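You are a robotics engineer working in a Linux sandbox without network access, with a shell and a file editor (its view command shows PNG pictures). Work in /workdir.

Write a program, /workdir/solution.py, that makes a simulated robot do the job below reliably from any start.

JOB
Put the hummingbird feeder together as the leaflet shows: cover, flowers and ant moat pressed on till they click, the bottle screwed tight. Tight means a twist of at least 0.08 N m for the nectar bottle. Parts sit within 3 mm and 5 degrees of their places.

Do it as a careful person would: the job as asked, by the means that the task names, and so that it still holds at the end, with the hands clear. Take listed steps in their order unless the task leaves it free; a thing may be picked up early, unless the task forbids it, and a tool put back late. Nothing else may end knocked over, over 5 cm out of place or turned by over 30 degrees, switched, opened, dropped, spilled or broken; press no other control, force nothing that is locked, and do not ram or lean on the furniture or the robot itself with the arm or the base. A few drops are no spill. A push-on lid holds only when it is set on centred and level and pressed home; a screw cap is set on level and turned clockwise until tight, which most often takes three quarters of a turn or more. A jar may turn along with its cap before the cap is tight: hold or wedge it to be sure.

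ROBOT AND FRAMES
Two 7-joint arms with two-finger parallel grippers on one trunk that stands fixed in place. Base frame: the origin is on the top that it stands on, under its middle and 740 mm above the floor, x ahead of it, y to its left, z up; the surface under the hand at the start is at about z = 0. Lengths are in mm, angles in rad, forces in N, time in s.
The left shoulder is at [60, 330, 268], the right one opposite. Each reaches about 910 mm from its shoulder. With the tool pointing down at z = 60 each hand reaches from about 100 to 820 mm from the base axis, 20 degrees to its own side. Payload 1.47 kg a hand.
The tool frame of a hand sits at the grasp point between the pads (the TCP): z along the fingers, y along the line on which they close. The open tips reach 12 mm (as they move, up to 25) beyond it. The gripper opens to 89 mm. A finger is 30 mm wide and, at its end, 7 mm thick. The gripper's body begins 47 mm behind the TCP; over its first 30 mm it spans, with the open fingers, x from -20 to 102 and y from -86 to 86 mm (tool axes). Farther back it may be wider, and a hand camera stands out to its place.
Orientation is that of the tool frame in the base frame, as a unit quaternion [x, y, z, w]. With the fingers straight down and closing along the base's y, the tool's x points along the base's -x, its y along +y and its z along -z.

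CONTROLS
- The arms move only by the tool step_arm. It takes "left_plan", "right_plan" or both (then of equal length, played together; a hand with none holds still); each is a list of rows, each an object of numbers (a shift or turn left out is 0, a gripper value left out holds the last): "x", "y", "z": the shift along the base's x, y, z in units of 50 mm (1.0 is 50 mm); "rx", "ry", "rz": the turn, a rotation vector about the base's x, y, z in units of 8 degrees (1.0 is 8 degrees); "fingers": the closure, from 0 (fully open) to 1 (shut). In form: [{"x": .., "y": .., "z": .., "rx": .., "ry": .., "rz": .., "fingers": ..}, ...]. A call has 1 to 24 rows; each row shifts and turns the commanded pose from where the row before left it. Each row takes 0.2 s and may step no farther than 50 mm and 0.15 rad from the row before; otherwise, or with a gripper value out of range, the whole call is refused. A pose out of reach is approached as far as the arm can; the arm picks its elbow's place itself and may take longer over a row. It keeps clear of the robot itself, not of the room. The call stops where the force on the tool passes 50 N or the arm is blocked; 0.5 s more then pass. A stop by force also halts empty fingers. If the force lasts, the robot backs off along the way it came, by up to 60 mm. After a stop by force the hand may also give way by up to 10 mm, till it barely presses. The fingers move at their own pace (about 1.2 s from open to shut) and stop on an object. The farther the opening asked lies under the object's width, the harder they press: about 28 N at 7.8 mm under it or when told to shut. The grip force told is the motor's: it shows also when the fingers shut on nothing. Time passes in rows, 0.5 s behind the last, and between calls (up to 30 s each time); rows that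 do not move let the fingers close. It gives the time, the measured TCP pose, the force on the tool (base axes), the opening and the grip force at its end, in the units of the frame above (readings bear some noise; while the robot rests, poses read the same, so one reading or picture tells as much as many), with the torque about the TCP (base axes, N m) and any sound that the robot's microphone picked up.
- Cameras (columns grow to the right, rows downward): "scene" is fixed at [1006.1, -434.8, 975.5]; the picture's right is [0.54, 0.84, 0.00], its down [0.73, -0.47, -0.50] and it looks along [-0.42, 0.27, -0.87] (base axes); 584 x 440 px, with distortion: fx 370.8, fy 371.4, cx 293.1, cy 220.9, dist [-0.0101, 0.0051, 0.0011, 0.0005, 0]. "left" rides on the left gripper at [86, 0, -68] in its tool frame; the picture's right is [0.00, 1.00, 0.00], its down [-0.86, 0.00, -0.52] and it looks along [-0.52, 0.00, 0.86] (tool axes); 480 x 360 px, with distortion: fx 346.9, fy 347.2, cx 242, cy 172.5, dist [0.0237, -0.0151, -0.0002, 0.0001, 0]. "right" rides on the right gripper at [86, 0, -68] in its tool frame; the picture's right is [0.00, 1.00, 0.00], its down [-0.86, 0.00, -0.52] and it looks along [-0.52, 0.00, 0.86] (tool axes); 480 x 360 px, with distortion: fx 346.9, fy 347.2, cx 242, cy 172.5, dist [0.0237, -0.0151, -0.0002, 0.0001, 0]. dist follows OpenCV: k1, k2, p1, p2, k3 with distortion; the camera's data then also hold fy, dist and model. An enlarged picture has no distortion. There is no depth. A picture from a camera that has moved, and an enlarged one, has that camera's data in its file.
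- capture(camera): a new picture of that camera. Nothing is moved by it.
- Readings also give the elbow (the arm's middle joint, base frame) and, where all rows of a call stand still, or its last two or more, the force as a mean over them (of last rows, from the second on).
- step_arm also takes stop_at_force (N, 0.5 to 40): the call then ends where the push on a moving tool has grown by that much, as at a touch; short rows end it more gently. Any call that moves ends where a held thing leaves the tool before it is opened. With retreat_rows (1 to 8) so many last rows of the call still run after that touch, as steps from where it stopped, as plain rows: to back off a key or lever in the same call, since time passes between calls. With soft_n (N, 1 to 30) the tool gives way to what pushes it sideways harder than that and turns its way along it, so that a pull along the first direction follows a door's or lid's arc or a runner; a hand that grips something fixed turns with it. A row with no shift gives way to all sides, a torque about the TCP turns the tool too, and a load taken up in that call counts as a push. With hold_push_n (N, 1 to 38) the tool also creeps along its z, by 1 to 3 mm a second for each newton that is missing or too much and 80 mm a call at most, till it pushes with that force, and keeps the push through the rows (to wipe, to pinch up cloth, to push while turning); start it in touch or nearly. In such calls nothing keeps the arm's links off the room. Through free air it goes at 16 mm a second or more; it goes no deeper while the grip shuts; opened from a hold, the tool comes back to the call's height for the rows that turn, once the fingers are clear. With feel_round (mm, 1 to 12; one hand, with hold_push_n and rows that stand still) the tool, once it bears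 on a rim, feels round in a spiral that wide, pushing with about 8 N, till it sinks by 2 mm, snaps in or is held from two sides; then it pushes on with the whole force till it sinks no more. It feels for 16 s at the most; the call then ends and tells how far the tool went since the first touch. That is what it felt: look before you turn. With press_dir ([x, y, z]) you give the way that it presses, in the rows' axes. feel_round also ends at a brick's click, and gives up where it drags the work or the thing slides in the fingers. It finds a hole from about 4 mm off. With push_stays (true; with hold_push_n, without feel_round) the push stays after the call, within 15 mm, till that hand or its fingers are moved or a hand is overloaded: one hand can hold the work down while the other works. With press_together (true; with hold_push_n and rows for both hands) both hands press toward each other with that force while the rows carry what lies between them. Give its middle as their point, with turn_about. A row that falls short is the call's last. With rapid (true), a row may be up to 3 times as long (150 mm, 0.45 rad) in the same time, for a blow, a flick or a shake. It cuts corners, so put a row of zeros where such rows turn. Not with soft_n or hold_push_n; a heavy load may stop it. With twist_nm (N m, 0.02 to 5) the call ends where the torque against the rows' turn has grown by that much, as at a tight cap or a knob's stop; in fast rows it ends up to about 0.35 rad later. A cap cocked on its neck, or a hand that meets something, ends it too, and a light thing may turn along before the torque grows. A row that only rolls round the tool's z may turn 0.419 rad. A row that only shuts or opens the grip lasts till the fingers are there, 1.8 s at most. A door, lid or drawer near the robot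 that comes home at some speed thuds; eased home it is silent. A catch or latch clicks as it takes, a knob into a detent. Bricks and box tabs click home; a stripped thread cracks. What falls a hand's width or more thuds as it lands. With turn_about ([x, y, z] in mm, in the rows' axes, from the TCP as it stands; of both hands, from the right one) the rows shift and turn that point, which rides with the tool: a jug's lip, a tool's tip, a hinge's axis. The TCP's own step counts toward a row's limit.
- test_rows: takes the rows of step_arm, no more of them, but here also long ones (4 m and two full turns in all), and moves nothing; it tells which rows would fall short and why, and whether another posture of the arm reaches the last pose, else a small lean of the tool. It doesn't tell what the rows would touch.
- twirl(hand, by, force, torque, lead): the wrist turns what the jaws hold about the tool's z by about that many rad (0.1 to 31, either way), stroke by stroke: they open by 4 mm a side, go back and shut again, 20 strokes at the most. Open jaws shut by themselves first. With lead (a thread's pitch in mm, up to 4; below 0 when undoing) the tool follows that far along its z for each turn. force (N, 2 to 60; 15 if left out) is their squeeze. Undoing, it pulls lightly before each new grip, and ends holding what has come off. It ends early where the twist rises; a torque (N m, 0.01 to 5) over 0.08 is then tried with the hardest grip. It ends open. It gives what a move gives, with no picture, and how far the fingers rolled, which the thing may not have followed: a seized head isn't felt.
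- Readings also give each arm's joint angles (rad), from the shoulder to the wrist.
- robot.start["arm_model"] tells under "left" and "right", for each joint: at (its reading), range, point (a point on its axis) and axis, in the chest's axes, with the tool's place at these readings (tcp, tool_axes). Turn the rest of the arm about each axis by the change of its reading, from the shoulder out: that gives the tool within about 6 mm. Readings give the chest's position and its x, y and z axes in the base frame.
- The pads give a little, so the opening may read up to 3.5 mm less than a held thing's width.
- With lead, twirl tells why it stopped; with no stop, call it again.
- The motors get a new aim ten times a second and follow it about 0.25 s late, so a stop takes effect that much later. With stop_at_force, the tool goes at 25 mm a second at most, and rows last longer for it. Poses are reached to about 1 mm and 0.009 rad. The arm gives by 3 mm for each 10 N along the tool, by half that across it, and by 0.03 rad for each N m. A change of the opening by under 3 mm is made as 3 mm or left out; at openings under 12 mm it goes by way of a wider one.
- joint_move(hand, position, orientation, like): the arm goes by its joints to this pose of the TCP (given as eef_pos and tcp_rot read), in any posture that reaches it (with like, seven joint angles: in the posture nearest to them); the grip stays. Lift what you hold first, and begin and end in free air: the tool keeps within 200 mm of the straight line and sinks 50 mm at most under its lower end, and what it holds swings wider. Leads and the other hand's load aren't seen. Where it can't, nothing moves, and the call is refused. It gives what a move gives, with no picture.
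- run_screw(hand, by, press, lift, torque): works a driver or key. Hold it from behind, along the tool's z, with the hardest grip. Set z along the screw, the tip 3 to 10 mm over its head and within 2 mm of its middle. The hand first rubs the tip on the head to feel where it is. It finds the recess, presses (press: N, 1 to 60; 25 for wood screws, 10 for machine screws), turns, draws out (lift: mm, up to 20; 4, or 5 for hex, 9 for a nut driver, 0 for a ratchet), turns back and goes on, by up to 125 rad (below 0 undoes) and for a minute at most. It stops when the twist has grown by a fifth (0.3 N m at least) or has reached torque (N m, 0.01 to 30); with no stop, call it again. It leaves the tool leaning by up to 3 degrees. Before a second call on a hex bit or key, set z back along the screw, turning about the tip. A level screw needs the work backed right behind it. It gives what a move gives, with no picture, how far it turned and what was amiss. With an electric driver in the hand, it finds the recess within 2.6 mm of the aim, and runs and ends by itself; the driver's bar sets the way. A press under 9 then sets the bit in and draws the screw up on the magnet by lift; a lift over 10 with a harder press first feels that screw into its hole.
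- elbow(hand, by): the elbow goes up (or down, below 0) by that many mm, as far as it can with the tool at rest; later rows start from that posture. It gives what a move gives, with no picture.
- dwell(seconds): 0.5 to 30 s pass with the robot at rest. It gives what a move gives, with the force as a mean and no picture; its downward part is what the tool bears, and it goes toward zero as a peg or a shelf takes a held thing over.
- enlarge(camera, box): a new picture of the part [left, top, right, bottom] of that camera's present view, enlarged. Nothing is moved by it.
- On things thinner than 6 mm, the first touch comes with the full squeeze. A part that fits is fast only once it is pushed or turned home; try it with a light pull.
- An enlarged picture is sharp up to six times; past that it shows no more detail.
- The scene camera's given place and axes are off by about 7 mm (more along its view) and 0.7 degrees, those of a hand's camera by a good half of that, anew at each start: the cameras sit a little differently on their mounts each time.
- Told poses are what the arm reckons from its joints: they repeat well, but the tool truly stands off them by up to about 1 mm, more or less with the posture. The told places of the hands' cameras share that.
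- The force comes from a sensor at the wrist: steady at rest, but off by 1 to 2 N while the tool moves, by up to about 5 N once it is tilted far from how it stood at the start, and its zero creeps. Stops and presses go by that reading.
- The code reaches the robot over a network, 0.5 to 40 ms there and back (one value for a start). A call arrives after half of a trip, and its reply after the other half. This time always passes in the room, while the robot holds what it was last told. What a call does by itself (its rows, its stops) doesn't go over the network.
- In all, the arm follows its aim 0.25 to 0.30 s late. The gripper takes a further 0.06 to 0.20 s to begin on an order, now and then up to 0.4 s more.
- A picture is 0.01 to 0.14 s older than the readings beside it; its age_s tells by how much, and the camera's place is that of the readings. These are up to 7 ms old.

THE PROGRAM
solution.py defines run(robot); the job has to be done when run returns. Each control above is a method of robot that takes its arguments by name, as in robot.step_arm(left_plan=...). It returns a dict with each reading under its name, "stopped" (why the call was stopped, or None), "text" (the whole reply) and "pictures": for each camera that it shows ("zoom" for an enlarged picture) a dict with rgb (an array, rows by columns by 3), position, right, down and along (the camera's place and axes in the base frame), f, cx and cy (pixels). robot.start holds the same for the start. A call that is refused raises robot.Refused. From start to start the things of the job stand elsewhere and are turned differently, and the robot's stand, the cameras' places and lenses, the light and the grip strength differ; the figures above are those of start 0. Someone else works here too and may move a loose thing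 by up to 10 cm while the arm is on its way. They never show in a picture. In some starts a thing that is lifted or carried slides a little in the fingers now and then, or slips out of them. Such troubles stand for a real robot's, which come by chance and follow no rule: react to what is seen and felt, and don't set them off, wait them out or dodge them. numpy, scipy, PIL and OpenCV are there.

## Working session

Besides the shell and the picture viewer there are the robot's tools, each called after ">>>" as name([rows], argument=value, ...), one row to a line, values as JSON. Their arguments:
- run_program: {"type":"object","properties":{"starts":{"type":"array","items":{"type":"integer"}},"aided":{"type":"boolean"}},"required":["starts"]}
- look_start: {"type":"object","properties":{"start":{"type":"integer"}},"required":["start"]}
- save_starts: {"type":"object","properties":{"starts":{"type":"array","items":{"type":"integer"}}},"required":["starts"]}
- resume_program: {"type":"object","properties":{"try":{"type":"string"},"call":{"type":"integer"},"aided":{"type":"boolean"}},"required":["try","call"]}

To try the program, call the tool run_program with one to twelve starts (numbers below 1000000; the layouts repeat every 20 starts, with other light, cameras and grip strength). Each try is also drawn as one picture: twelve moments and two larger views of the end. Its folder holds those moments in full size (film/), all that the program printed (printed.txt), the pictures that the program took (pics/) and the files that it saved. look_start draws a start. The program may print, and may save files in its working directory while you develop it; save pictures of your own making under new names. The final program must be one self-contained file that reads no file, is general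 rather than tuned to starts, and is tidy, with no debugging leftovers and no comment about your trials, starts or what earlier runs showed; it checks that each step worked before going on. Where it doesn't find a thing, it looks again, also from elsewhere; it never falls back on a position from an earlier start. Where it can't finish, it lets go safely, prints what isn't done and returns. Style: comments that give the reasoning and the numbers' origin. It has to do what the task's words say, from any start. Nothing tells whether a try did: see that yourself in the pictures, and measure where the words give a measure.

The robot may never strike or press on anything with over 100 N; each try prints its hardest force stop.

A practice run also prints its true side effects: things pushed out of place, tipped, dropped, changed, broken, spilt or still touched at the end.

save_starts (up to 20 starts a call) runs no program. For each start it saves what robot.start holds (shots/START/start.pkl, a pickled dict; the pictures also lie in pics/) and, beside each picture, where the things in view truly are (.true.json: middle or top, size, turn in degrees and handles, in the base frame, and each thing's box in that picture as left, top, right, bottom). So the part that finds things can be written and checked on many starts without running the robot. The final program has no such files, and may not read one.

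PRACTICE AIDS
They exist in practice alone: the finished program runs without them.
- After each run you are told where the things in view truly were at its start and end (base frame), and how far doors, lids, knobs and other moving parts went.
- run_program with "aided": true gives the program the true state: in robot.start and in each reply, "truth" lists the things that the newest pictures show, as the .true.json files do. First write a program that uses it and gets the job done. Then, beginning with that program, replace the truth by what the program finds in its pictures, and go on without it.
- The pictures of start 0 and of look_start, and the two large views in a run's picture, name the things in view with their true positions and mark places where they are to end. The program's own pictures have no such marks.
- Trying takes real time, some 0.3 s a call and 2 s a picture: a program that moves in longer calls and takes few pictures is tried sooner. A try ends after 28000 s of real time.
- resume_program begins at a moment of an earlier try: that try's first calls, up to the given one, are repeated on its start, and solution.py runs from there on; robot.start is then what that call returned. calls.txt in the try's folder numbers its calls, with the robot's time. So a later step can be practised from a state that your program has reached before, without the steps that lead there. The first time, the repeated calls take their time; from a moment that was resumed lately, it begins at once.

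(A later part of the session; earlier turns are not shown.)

```bash
cd /workdir && ls && wc -l src/*.py exp/*.py dev/*.py
```

```text
dev
exp
mont.py
pics
runs
shots
solution.py
src
start0
tv.py
v
   78 src/10_base.py
  277 src/20_arm.py
   20 src/30_view.py
  125 src/40_rig.py
   92 exp/base.py
   28 exp/e1.py
   32 exp/e2.py
   63 exp/e3.py
   26 dev/arm_overlay.py
   67 dev/ba.py
   48 dev/ba1.py
   38 dev/carve.py
   25 dev/fake.py
   21 dev/t_plan.py
  940 total
```

```bash
cd /workdir && cat src/10_base.py src/20_arm.py
```

```text
"""Assembles the hummingbird feeder in the leaflet's order: ring, cover, flowers, bottle, moat.

Lengths are mm and angles rad. A pose is a pair (position, 3x3 rotation) in the base frame.
"""
import cv2
import numpy as np
from scipy.spatial.transform import Rotation

X, Y, Z = np.eye(3)
HANDS = ('left', 'right')
DOWN = np.diag([-1.0, 1.0, -1.0])  # fingers down, closing along y, camera on the robot's side
OPEN = 89.0


class Failed(Exception):
    """A step did not work; it may be tried again."""


def vec(*values):
    return np.array(values, float)


def unit(v):
    return v / (np.linalg.norm(v, axis=-1, keepdims=True) + 1e-12)


def length(v):
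    return float(np.linalg.norm(v))


def turn(rotvec):
    return Rotation.from_rotvec(rotvec).as_matrix()


def turn_between(start, end):
    return Rotation.from_matrix(end @ start.T).as_rotvec()


def heading(angle):
    return vec(np.cos(angle), np.sin(angle), 0)


def azimuth(v):
    return float(np.arctan2(v[1], v[0]))


def angle_between(a, b):
    return float(np.arccos(np.clip(unit(a) @ unit(b), -1, 1)))


def swing(a, b):
    """The smallest rotation that takes direction a to direction b."""
    axis = np.cross(a, b)
    if length(axis) < 1e-9:
        axis = np.cross(a, X if abs(a[0]) < 0.9 else Y)
    return turn(unit(axis) * angle_between(a, b))


def around(count, start=0.0):
    return start + np.arange(count) * 2 * np.pi / count


def compose(a, b):
    return a[0] + a[1] @ b[0], a[1] @ b[1]


def invert(a):
    return -a[1].T @ a[0], a[1].T


def shifted(pose, by):
    return pose[0] + by, pose[1]


def tip_reach(width):
    """How far the finger tips stand beyond the TCP: they swing on 55 mm links, from 12 mm
    when open to 25 mm when nearly shut."""
    return np.sqrt(55.0 ** 2 - (width / 2 - 9.0) ** 2) - 30.0


# ---------------------------------------------------------------- arm model and path planning

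# The chain of robot.start["arm_model"] with all joints turned back to zero: joints 1, 3, 5, 7
# turn about their link's z, the others about y. The left arm counts the z joints backward.
SHOULDER = {'left': vec(60, 330, 268), 'right': vec(60, -330, 268)}
SENSE = {'left': vec(-1, 1, -1, 1, -1, 1, -1), 'right': np.ones(7)}
LINKS = np.array([[0, 0, 0], [0, 0, 0], [0, 0, 293], [52.5, 0, 0], [-77.5, 0, 342.5], [0, 0, 0],
                  [-76, 0, 97]])
FLANGE_TO_TCP = 149.8
# The joints' ranges less 0.1 rad. Joint 4 also stays bent: the arm does not stretch fully.
JOINT_LOW = vec(-2.95, -1.92, -2.95, 0.73, -2.95, -1.56, -2.95)
JOINT_HIGH = vec(2.95, 1.96, 2.95, 3.06, 2.95, 3.0, 2.95)
ELBOW_SWINGS = (0, 0.5, -0.5, 1.0, -1.0, 1.5, -1.5)

# Balls that fill the links' outlines as the scene camera shows them: link, x, y, z, radius.
ARM_BALLS = np.array([
    (0, 0, 0, -225, 50), (0, 0, 0, -170, 50), (0, 0, 0, -115, 50), (0, 0, 0, -60, 50),
    (0, 0, 10, 0, 54), (1, 0, -70, 0, 48), (1, 0, -70, 70, 46), (1, 0, -55, 125, 48),
    (1, 0, 0, 150, 48), (2, 0, 0, -90, 48), (2, 25, 0, -45, 48), (2, 52, -10, 0, 52),
    (3, 0, 70, 0, 46), (3, -35, 65, 45, 45), (3, -70, 55, 95, 45), (3, -77, 0, 115, 45),
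    (3, -77, 0, 170, 42), (4, 0, 0, -120, 42), (4, 0, 45, -70, 38), (4, 0, 55, 0, 42),
    (5, 0, -20, 0, 45), (5, -76, 0, -5, 46), (5, -76, 0, 45, 46), (5, -76, 0, 90, 44)], float)
ARM_LINK = ARM_BALLS[:, 0].astype(int)
# The robot's camera mast on the base origin: foot, bracket, backward-leaning tube and head.
MAST_BALLS = np.array(
    [(0, 0, 20, 50), (0, 0, 60, 44), (30, 0, 100, 34), (-30, 0, 100, 36), (-80, 0, 100, 36),
     (-130, 0, 800, 85)] + [(-10 - 0.254 * h, 0, 110 + h, 26) for h in range(0, 640, 35)], float)
NO_BALLS = np.zeros((0, 4))


def hand_balls(width):
    """Balls (x, y, z, radius) that fill the gripper and its camera, in the tool frame."""
    tip, half = tip_reach(width), width / 2
    balls = [(45, 0, -105, 16), (66, 0, -90, 14), (86, 0, -73, 23)]
    for side in (-1, 1):
        balls += [(0, 14 * side, -122, 40), (0, 18 * side, -84, 38),
                  (0, side * (38 + half * 0.6), tip - 70, 20), (0, side * (half + 20), tip - 46, 17)]
        for x in (-11.5, 0, 11.5):
            balls += [(x, side * (half + 3.5), tip - up, 3.7) for up in (3.7, 12, 22)]
        balls += [(0, side * (half + 7), tip - up, 8) for up in (16, 28)]
    return np.array(balls, float)


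def chain(hand, joints):
    """Origins and rotations of the seven links for a batch of joint vectors."""
    joints = np.atleast_2d(joints) * SENSE[hand]
    at = np.tile(SHOULDER[hand], (len(joints), 1))
    rot = np.tile(np.eye(3), (len(joints), 1, 1))
    origins, rotations = [], []
    for i in range(7):
        at = at + rot @ LINKS[i]
        c, s = np.cos(joints[:, i, None]), np.sin(joints[:, i, None])
        x, y, z = rot[..., 0], rot[..., 1], rot[..., 2]
        rot = np.stack([c * x - s * z, y, s * x + c * z] if i % 2 else
                       [c * x + s * y, c * y - s * x, z], -1)
        origins.append(at)
        rotations.append(rot)
    return np.stack(origins, 1), np.stack(rotations, 1)


def tool_of(origins, rotations):
    return origins[:, 6] + rotations[:, 6, :, 2] * FLANGE_TO_TCP, rotations[:, 6] * vec(-1, -1, 1)


def tool_at(hand, joints):
    position, rotation = tool_of(*chain(hand, joints))
    return position[0], rotation[0]


def arm_centres(origins, rotations):
    return origins[:, ARM_LINK] + np.einsum('nmij,mj->nmi', rotations[:, ARM_LINK], ARM_BALLS[:, 1:4])


def placed(balls, positions, rotations):
    return positions[:, None] + np.einsum('nij,mj->nmi', rotations, balls[:, :3])


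def robot_balls(hand, joints, width):
    links = chain(hand, joints)
    gripper = hand_balls(width)
    return np.vstack([np.c_[arm_centres(*links)[0], ARM_BALLS[:, 4]],
                      np.c_[placed(gripper, *tool_of(*links))[0], gripper[:, 3]]])


def first_postures(hand, positions, rotations, swings, flips):
    """Closed-form postures that ignore the wrist's 76 mm offset; Newton steps finish them."""
    wrist = positions - rotations[:, :, 2] * (FLANGE_TO_TCP + 97) - SHOULDER[hand]
    far = np.clip(np.linalg.norm(wrist, axis=1), 170, 620)
    bend = 0.4 + np.arccos((far ** 2 - 297.7 ** 2 - 351.2 ** 2) / (2 * 297.7 * 351.2))
    out = 52.5 - 77.5 * np.cos(bend) + 342.5 * np.sin(bend)
    vx, vy = out * np.cos(swings), out * np.sin(swings)
    vz = 293 + 77.5 * np.sin(bend) + 342.5 * np.cos(bend)
    lean = np.arccos(np.clip(wrist[:, 2] / np.hypot(vx, vz), -0.95, 0.95)) - np.arctan2(vx, vz)
    joints = np.zeros((len(wrist), 7))
    joints[:, 0] = (np.arctan2(wrist[:, 1], wrist[:, 0])
                    - np.arctan2(vy, np.cos(lean) * vx + np.sin(lean) * vz))
    joints[:, 1], joints[:, 2], joints[:, 3] = lean, swings, bend
    rest = chain(hand, joints * SENSE[hand])[1][:, 3].transpose(0, 2, 1) @ (rotations * vec(-1, -1, 1))
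    joints[:, 4] = np.arctan2(flips * rest[:, 1, 2], flips * rest[:, 0, 2])
    joints[:, 5] = flips * np.arccos(np.clip(rest[:, 2, 2], -1, 1))
    joints[:, 6] = np.arctan2(flips * rest[:, 2, 1], -flips * rest[:, 2, 0])
    return joints * SENSE[hand]


def solve_joints(hand, positions, rotations, joints):
    """Damped Newton steps with joint 3, the elbow's swing, held. Also says which rows arrived."""
    joints, moving = joints.copy(), [0, 1, 3, 4, 5, 6]
    arrived, todo = np.zeros(len(joints), bool), np.arange(len(joints))
    for _ in range(25):
        origins, links = chain(hand, joints[todo])
        at, rot = tool_of(origins, links)
        error = np.c_[(positions[todo] - at) / 300, 0.5 * np.cross(rot, rotations[todo], axis=1).sum(2)]
        done = (np.abs(error).max(1) < 2e-4) & ((rot * rotations[todo]).sum((1, 2)) > 2.9)
        arrived[todo[done]] = True
        axes = np.stack([links[:, i, :, 2 - i % 2] * SENSE[hand][i] for i in moving], 1)
        slope = np.concatenate([np.cross(axes, at[:, None] - origins[:, moving]) / 300, axes], 2)
        step = np.linalg.solve(slope @ slope.transpose(0, 2, 1) + 1e-3 * np.eye(6),
                               slope @ error[..., None])[..., 0]
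        step *= np.minimum(1, 0.4 / (np.abs(step).max(1, keepdims=True) + 1e-9))
        todo, step = todo[~done], step[~done]
        if not len(todo):
            break
        joints[np.ix_(todo, moving)] += step
    joints = (joints + np.pi) % (2 * np.pi) - np.pi
    return joints, arrived & (joints > JOINT_LOW).all(1) & (joints < JOINT_HIGH).all(1)


def ball_gaps(centres, radii, others):
    """Least gap of each row of balls to a fixed set of balls."""
    squares = ((centres ** 2).sum(-1)[..., None] - 2 * centres @ others[:, :3].T
               + (others[:, :3] ** 2).sum(-1))
    return ((np.sqrt(np.maximum(squares, 0)) - others[:, 3]).min(-1) - radii).min(-1)


class Space:
    """What one arm must keep clear of, with its present opening and load.

    Things on the table are upright columns (x, y, radius, top). Walls are not measured: the arm
    stays inside a fence drawn round the places that are known to be free."""

    FENCE_WAYS = np.array([heading(a) for a in around(16)])

    def __init__(self, hand, width, columns, fixed, free_discs, load=NO_BALLS):
        self.hand, self.columns, self.fixed = hand, columns, fixed
        self.gripper = np.vstack([hand_balls(width), load])
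        self.fence = (free_discs[:, :2] @ self.FENCE_WAYS[:, :2].T + free_discs[:, 2:]).max(0)

    def room_gaps(self, centres, radii):
        gaps = np.minimum(centres[..., 2], (self.fence - centres @ self.FENCE_WAYS.T).min(-1)) - radii
        for tall in (False, True):
            columns = self.columns[(self.columns[:, 3] > 70) == tall].astype('f4')
            low = centres[..., 2] - radii < columns[:, 3].max(initial=-99) + 40
            if len(columns) and low.any():
                at = centres[low].astype('f4')
                beside = np.hypot(at[:, :1] - columns[:, 0], at[:, 1:2] - columns[:, 1]) - columns[:, 2]
                above = at[:, 2:] - columns[:, 3]
                near = np.where((beside > 0) & (above > 0), np.hypot(beside, above),
                                np.maximum(beside, above)).min(1)
                gaps[low] = np.minimum(gaps[low], near - np.broadcast_to(radii, low.shape)[low])
        return gaps.min(-1)

    def tool_gaps(self, positions, rotations):
        centres, radii = placed(self.gripper, positions, rotations), self.gripper[:, 3]
        return np.minimum(self.room_gaps(centres, radii), ball_gaps(centres, radii, self.fixed) - 8)

    def arm_gaps(self, joints):
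        """The links' gap to the room and to the robot itself, less 8 mm for the rough model."""
        links = chain(self.hand, joints)
        centres, radii = arm_centres(*links), ARM_BALLS[:, 4]
        gaps = np.minimum(self.room_gaps(centres[:, ARM_LINK > 1], radii[ARM_LINK > 1]),
                          ball_gaps(centres[:, ARM_LINK > 0], radii[ARM_LINK > 0], self.fixed))
        outer = np.concatenate([centres[:, ARM_LINK > 3], placed(self.gripper, *tool_of(*links))], 1)
        sizes = np.r_[radii[ARM_LINK > 3], self.gripper[:, 3]]
        for pick, own in ((slice(None), ARM_LINK < 2), (slice(-len(self.gripper), None), ARM_LINK == 3)):
            apart = np.linalg.norm(outer[:, pick, None] - centres[:, None, own], axis=-1) - radii[own]
            gaps = np.minimum(gaps, (apart.min(-1) - sizes[pick]).min(-1))
        return gaps - 8

    def gaps(self, joints):
        return np.minimum(self.arm_gaps(joints), self.tool_gaps(*tool_of(*chain(self.hand, joints))))

    def postures(self, ways, now=None, least_gap=0.0):
        """For ways (equally long lists of poses, gone through in straight lines) the cost and the
        first joint vector of the best posture of each; the cost is infinite where none is clear.
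        The cost favours room to spare, a raised elbow, joints off their ends and little travel."""
        positions = np.array([[pose[0] for pose in way] for way in ways])
        rotations = np.array([[pose[1] for pose in way] for way in ways])
        count, stops = positions.shape[:2]
        costs, best = np.full(count, np.inf), np.zeros((count, 7))
        room = self.tool_gaps(positions.reshape(-1, 3), rotations.reshape(-1, 3, 3)).reshape(count, stops)
        wrists = positions - rotations[..., 2] * (FLANGE_TO_TCP + 97) - SHOULDER[self.hand]
        usable = (room.min(1) >= least_gap) & (np.linalg.norm(wrists, axis=-1).max(1) < 720)
        way, swings, flips = (grid.ravel() for grid in np.meshgrid(np.flatnonzero(usable), ELBOW_SWINGS,
                                                                  (1.0, -1.0), indexing='ij'))
        if not len(way):
            return costs, best
        first = joints = first_postures(self.hand, positions[way, 0], rotations[way, 0], swings, flips)
        cost = 0.5 * swings ** 2 + 0.6 * (flips < 0) + 0.12 * np.clip(8 - room[way].min(1), 0, None)
        for stop in range(stops):
            reached, good = solve_joints(self.hand, positions[way, stop], rotations[way, stop], joints)
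            if stop:
                good &= np.abs(reached - joints).max(1) < 1.0
            way, cost, joints = way[good], cost[good], reached[good]
            first = first[good] if stop else joints
            if not len(way):
                return costs, best
            gaps = self.arm_gaps(joints)
            spare = np.minimum(joints - JOINT_LOW, JOINT_HIGH - joints).min(1)
            strain = 0.05 * np.clip(25 - gaps, 0, None) + 4 * np.clip(0.25 - spare, 0, None)
            cost = cost + np.where(gaps > 0, strain / stops, np.inf)
        if now is not None:
            travel = np.abs(first - now)
            cost = cost + 0.2 * travel.max(1) + 0.05 * travel.sum(1)
        for i in np.argsort(-cost):
            costs[way[i]], best[way[i]] = cost[i], first[i]
        return costs, best

    def path(self, start, goal):
        """Joint vectors whose straight joint-space legs are clear, or None."""
        at_ends = self.gaps(np.array([start, goal]))

        def clear(a, b):
            steps = np.linspace(a, b, int(np.abs(b - a) @ vec(30, 30, 20, 20, 12, 12, 6)) + 3)
            # 12 mm to spare, except right beside an end that itself has less.
            wanted = np.minimum.reduce([np.full(len(steps), 12.0)] + [
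                gap - 3 + 20 * np.abs(steps - end).max(1) for gap, end in zip(at_ends, (start, goal))])
            return bool((self.gaps(steps) >= wanted).all())

        def raised(joints, by):
            position, rotation = tool_at(self.hand, joints)
            higher, good = solve_joints(self.hand, (position + by * Z)[None], rotation[None], joints[None])
            return [higher[0]] if good[0] else []

        def shortened(nodes):
            legs, i = [], 0
            while i < len(nodes) - 1:
                i = next((j for j in range(len(nodes) - 1, i, -1) if clear(nodes[i], nodes[j])), None)
                if i is None:
                    return None
                legs.append(nodes[i])
            return legs

        for by in (40, 110, 220):
            legs = shortened([start] + raised(start, by) + raised((start + goal) / 2, by)
                             + raised(goal, by) + [goal])
            if legs:
                return legs
        return self.grown_path(start, goal, clear, shortened)

    def grown_path(self, start, goal, clear, shortened):
        """Grows a tree from each end toward random postures till the two meet."""
        random = np.random.default_rng(0)
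        trees = [[start], [goal]], [[None], [None]]
        low = np.maximum(np.minimum(start, goal) - 0.9, JOINT_LOW)
        high = np.minimum(np.maximum(start, goal) + 0.9, JOINT_HIGH)
        for round_ in range(600):
            aim, side = random.uniform(low, high), round_ % 2
            for joining in (False, True):
                nodes, parents = trees[0][side ^ joining], trees[1][side ^ joining]
                near = int(np.argmin(np.linalg.norm(np.array(nodes) - aim, axis=1)))
                if not joining:
                    aim = nodes[near] + unit(aim - nodes[near]) * min(0.7, length(aim - nodes[near]))
                if not clear(nodes[near], aim):
                    break
                nodes.append(aim)
                parents.append(near)
            else:
                halves = [], []
                for half, nodes, parents in zip(halves, *trees):
                    i = len(nodes) - 1
                    while i is not None:
                        half.append(nodes[i])
                        i = parents[i]
                return shortened(halves[0][::-1] + halves[1][1:])
        return None
```

```bash
cd /workdir && cat src/30_view.py src/40_rig.py exp/e3.py dev/fake.py
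```

```text
# ---------------------------------------------------------------- pictures

# A hand camera's nominal place and axes (right, down, along) in its tool frame.
CAMERA_MOUNT = vec(86.6, 0, -67.5), turn(-0.5437 * Y) @ turn(np.pi / 2 * Z)
NO_CORRECTION = np.zeros(3), np.eye(3)


class View:
    """One picture with its camera and with the robot as it stood."""

    def __init__(self, picture, camera, correction, balls, tool=None, width=None):
        self.rgb, self.camera, self.balls, self.tool, self.width = picture['rgb'], camera, balls, tool, width
        self.told = (np.array(picture['position'], float),
                     Rotation.from_matrix(np.c_[picture['right'], picture['down'], picture['along']]).as_matrix())
        self.at, self.axes = compose(self.told, correction)
        self.focal = vec(picture['f'], picture.get('fy', picture['f']))
        self.middle = vec(picture['cx'], picture['cy'])
        self.dist = np.array(picture.get('dist', np.zeros(5)), float)


# ---------------------------------------------------------------- moving and looking

def other(hand):
    return 'left' if hand == 'right' else 'right'


def outward(hand):
    return np.sign(SHOULDER[hand][1])


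def camera_pose(at, along):
    """The tool pose that puts its camera at a place, looking along a way, with the picture level."""
    along = unit(along)
    right = unit(np.cross(Z, along))
    return compose((at, np.c_[right, np.cross(along, right), along]), invert(CAMERA_MOUNT))


class Rig:
    """The robot with its latest readings and what is known to be in its way."""

    def __init__(self, robot):
        self.robot, self.now = robot, dict(robot.start)
        self.correction = {name: NO_CORRECTION for name in HANDS + ('scene',)}
        self.load = {hand: NO_BALLS for hand in HANDS}
        self.obstacles = {}
        # No wall stands within these discs (x, y, radius): round the arms' feet, which need this
        # room to turn, round the mast and round the hands as they started.
        self.free = [(0, 0, 125)]
        for hand in HANDS:
            self.free += [(*SHOULDER[hand][:2], 190), (*self.pose(hand)[0][:2], 120)]

    def call(self, control, **arguments):
        reply = getattr(self.robot, control)(**arguments)
        self.now.update(reply)
        return reply

    def pose(self, hand):
        return np.array(self.now[hand + '_eef_pos']), Rotation.from_quat(self.now[hand + '_tcp_rot']).as_matrix()

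    def joints(self, hand):
        return np.array(self.now[hand + '_joint angles'])

    def width(self, hand):
        return self.now[hand + '_gripper_width']

    def force(self, hand):
        return np.array(self.now[hand + '_force'])

    def balls(self, hand):
        return robot_balls(hand, self.joints(hand), self.width(hand))

    def space(self, hand, width=None, without=(), load=None, extra=NO_BALLS):
        columns = [extra] + [c for name, c in self.obstacles.items() if name not in without]
        return Space(hand, self.width(hand) if width is None else width, np.vstack(columns),
                     np.vstack([MAST_BALLS, self.balls(other(hand))]), np.array(self.free, float),
                     self.load[hand] if load is None else load)

    def travel(self, hand, goal, space=None):
        """Goes by the joints along a clear path. False if there is none or the robot refuses it."""
        legs = (space or self.space(hand)).path(self.joints(hand), goal)
        return legs is not None and all(self.leg(hand, joints) for joints in legs)

    def leg(self, hand, joints, splits=2):
        position, rotation = tool_at(hand, joints)
        try:
            reply = self.call('joint_move', hand=hand, position=position.tolist(), like=joints.tolist(),
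                              orientation=Rotation.from_matrix(rotation).as_quat().tolist())
        except self.robot.Refused:
            # A leg that bulges too far from the straight line is refused; its halves bulge less.
            middle = (self.joints(hand) + joints) / 2
            return splits > 0 and self.leg(hand, middle, splits - 1) and self.leg(hand, joints, splits - 1)
        if reply['stopped']:
            raise Failed(f'the {hand} arm was stopped: {reply["stopped"]}')
        return True

    def reach(self, hand, ways, extra_costs=0.0, space=None, least_gap=0.0):
        """Travels to the first pose of the cheapest of the ways and returns that way's index."""
        costs, joints = (space or self.space(hand)).postures(ways, self.joints(hand), least_gap)
        costs = costs + extra_costs
        for i in np.argsort(costs)[:5]:
            if np.isfinite(costs[i]) and self.travel(hand, joints[i]):
                return int(i)
        raise Failed(f'the {hand} hand finds no way there')

    def rows(self, hand, pose, step, roll):
        at, rotation = self.pose(hand)
        shift, spin = pose[0] - at, turn_between(rotation, pose[1])
        count = int(np.ceil(max(length(shift) / step, length(spin) / roll, 1)))
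        values = np.r_[shift / 50, np.degrees(spin) / 8] / count
        return [dict(zip(('x', 'y', 'z', 'rx', 'ry', 'rz'), values.tolist())) for _ in range(count)]

    def line(self, hand, pose, step=40.0, roll=0.14, **options):
        """Goes straight to a pose in rows of at most step mm and returns the last reply."""
        rows = self.rows(hand, pose, step, roll)
        for first in range(0, len(rows), 24):
            reply = self.call('step_arm', **{hand + '_plan': rows[first:first + 24]}, **options)
            if reply['stopped']:
                break
        return reply

    def fingers(self, hand, width):
        self.call('step_arm', **{hand + '_plan': [{'fingers': float(np.clip(1 - width / OPEN, 0, 1))}]})

    def view_of(self, camera, picture):
        held = (self.pose(camera), self.width(camera)) if camera in HANDS else ()
        return View(picture, camera, self.correction[camera], {h: self.balls(h) for h in HANDS}, *held)

    def capture(self, camera):
        return self.view_of(camera, self.robot.capture(camera=camera)['pictures'][camera])

    def enlarge(self, camera, box):
        return self.view_of(camera, self.robot.enlarge(camera=camera, box=[float(b) for b in box])['pictures']['zoom'])

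    def close_up(self, hand, point, size):
        """An enlarged picture, at least size mm wide and high, round a point."""
        picture = self.robot.start['pictures'][hand]
        at, axes = compose(compose(self.pose(hand), CAMERA_MOUNT), self.correction[hand])
        x, y, depth = (point - at) @ axes
        high, wide = picture['rgb'].shape[:2]
        half = vec(wide, high) / 2 * np.clip(picture['f'] * size / max(depth, 1) / high, 1 / 6, 1)
        middle = vec(picture['cx'], picture['cy']) + picture['f'] * vec(x, y) / max(depth, 1)
        middle = np.clip(middle, half, vec(wide, high) - half)
        return self.enlarge(hand, np.r_[middle - half, middle + half])

import pickle, time
def run(robot):
    rig=Rig(robot); D=[]; log=open('log.txt','w')
    def keep(v,tag,**kw):
        D.append(dict(v.__dict__,tag=tag,joints={h:rig.joints(h) for h in HANDS},**kw))
    truth={}
    def note():
        for t in rig.now.get('truth',[]):
            truth[(t['name'],)+tuple(t['centre'])]=t
    note()
    for c in ('scene','left','right'): keep(rig.view_of(c,robot.start['pictures'][c]),'start')
    try:
        rig.obstacles['unseen']=np.array([[400,0,1500,290.]])
        rig.free+=[(480,0,250),(400,300,220),(400,-300,190)]
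        for h in HANDS:
            at,R=rig.pose(h)
            if at[2]<330: rig.line(h,(vec(at[0],at[1],330),R))
        for h in sorted(HANDS,key=lambda h:abs(rig.pose(h)[0][1])):
            s=outward(h)
            todo=[(vec(x,y*s,540),heading(np.radians(a*s))*0.616-Z*0.788) for x,y,a in ((380,270,0),(370,250,100),(590,260,180),(380,400,-90))]
            while todo:
                ways=[]
                for at,al in todo:
                    p=camera_pose(at,al); ways+=[[shifted(p,p[1][:,1]*k*30),shifted(p,-p[1][:,1]*k*30)] for k in (1,-1)]
                try: i=rig.reach(h,ways)
                except Failed as e: print('survey',h,todo,e); break
                keep(rig.capture(h),'pairA'); rig.line(h,ways[i][1]); r=robot.capture(camera=h); rig.now['truth']=r['truth']; note(); keep(rig.view_of(h,r['pictures'][h]),'pairB')
                print(h,todo[i//2],rig.now['time_s'],rig.joints(h),file=log)
                if np.allclose(todo[i//2][1][1],-0.616*s):
                    keep(rig.enlarge(h,[0,210,200,360]),'finger'); keep(rig.enlarge(h,[280,210,480,360]),'finger')
                todo.pop(i//2)
            rig.reach(h,[[(vec(380,330*s,400),turn(Z*y)@DOWN)] for y in around(8)])
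        keep(rig.capture('scene'),'scene')
        del rig.obstacles['unseen']
        for k,t in truth.items():
            c=np.array(t['centre']); R=turn(Z*np.radians(t['yaw']))
            if 'leaflet' in t['name']:
                rig.obstacles[k]=np.array([(*(c+R@vec(x,y,0))[:2],35,(min(275,(y+97)*2.2+50) if not t['tilt'] else 200)) for x in np.linspace(-190,190,9) for y in np.linspace(-80,80,4)*(1.5 if t['tilt'] else 1)])
            elif 'board' in t['name']: rig.obstacles[k]=np.array([(*(c+R@vec(x,0,0))[:2],35,55) for x in np.linspace(-150,150,7)])
            else: rig.obstacles[k]=np.array([(c[0],c[1],max(t['size'])/2,t['foot_top_z'][1])]); rig.free.append((c[0],c[1],130))
        parts=[t for t in truth.values() if 'leaflet' not in t['name'] and 'board' not in t['name']]
        def hand_of(t): return min(HANDS,key=lambda h:abs(length((np.array(t['centre'])-SHOULDER[h])[:2])-400))
        for h in HANDS:
            for t in sorted(parts,key=lambda t:t['centre'][0]):
                if hand_of(t)!=h and 'basin' not in t['name']: continue
                c=np.array(t['centre']); size=max(t['size']); last=None
                for k in range(2):
                    d=(170+size*0.55)*(1 if k==0 else 0.85)
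                    opts=[(a,e) for a in around(12) for e in (1.03,1.25,0.8,0.6,0.4) if last is None or abs((a-last+np.pi)%(2*np.pi)-np.pi)>0.9]
                    ways=[[camera_pose(c+(heading(a)*np.cos(e)+Z*np.sin(e))*d,-(heading(a)*np.cos(e)+Z*np.sin(e)))] for a,e in opts]
                    t0=time.process_time()
                    try: i=rig.reach(h,ways,np.array([abs(e-1.03)*2 for a,e in opts]),least_gap=12)
                    except Failed as e: print(t['name'],c,h,k,e); break
                    last=opts[i][0]
                    print(h,t['name'],c,opts[i],rig.now['time_s'],rig.joints(h),round(time.process_time()-t0,1),file=log)
                    if k==0: keep(rig.capture(h),'wide',thing=t)
                    keep(rig.close_up(h,c,size*1.15+20),'close',thing=t)
            rig.reach(h,[[(vec(380,330*outward(h),400),turn(Z*y)@DOWN)] for y in around(8)])
        rig.now['truth']=robot.capture(camera='scene')['truth']
    except Failed as e: print('FAILED',e)
    finally:
        pickle.dump(dict(views=D,truth=list(truth.values())),open('data.pkl','wb')); log.close()
# dry run on a purely kinematic stand-in
import pickle, json, sys, os, time, numpy as np
exec(open('/workdir/solution.py').read())
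class Fake:
    class Refused(Exception): pass
    def __init__(s,i):
        s.start=pickle.load(open(f'/workdir/shots/{i}/start.pkl','rb')); s.tr=json.load(open(f'/workdir/shots/{i}/pics/000_scene.true.json'))['things']; s.start['truth']=s.tr
        s.q={h:np.array(s.start[h+'_joint angles']) for h in HANDS}; s.t=0; s.n=0
    def rep(s):
        r=dict(stopped=None,text='',time_s=round(s.t,1))
        for h in HANDS:
            p,R=tool_at(h,s.q[h]); r.update({h+'_eef_pos':p,h+'_tcp_rot':Rotation.from_matrix(R).as_quat(),h+'_joint angles':s.q[h]})
        return r
    def joint_move(s,hand,position,orientation,like): s.t+=1+abs(s.q[hand]-like).max(); s.n+=1; s.q[hand]=np.array(like); return s.rep()
    def step_arm(s,**kw):
        for h in HANDS:
            for row in kw.get(h+'_plan',[]):
                p,R=tool_at(h,s.q[h]); p=p+50*vec(row['x'],row['y'],row['z']); R=turn(np.radians(8*vec(row['rx'],row['ry'],row['rz'])))@R
                s.q[h]=solve_joints(h,p[None],R[None],s.q[h][None])[0][0]; s.t+=.2
        s.t+=.5; return s.rep()
    def capture(s,camera): return dict(pictures=s.start['pictures'],truth=s.tr)
    def enlarge(s,camera,box): return dict(pictures=dict(zoom=s.start['pictures'][camera]))
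os.chdir('/tmp')
for i in range(20):
    f=Fake(i); t0=time.time(); run(f)
```

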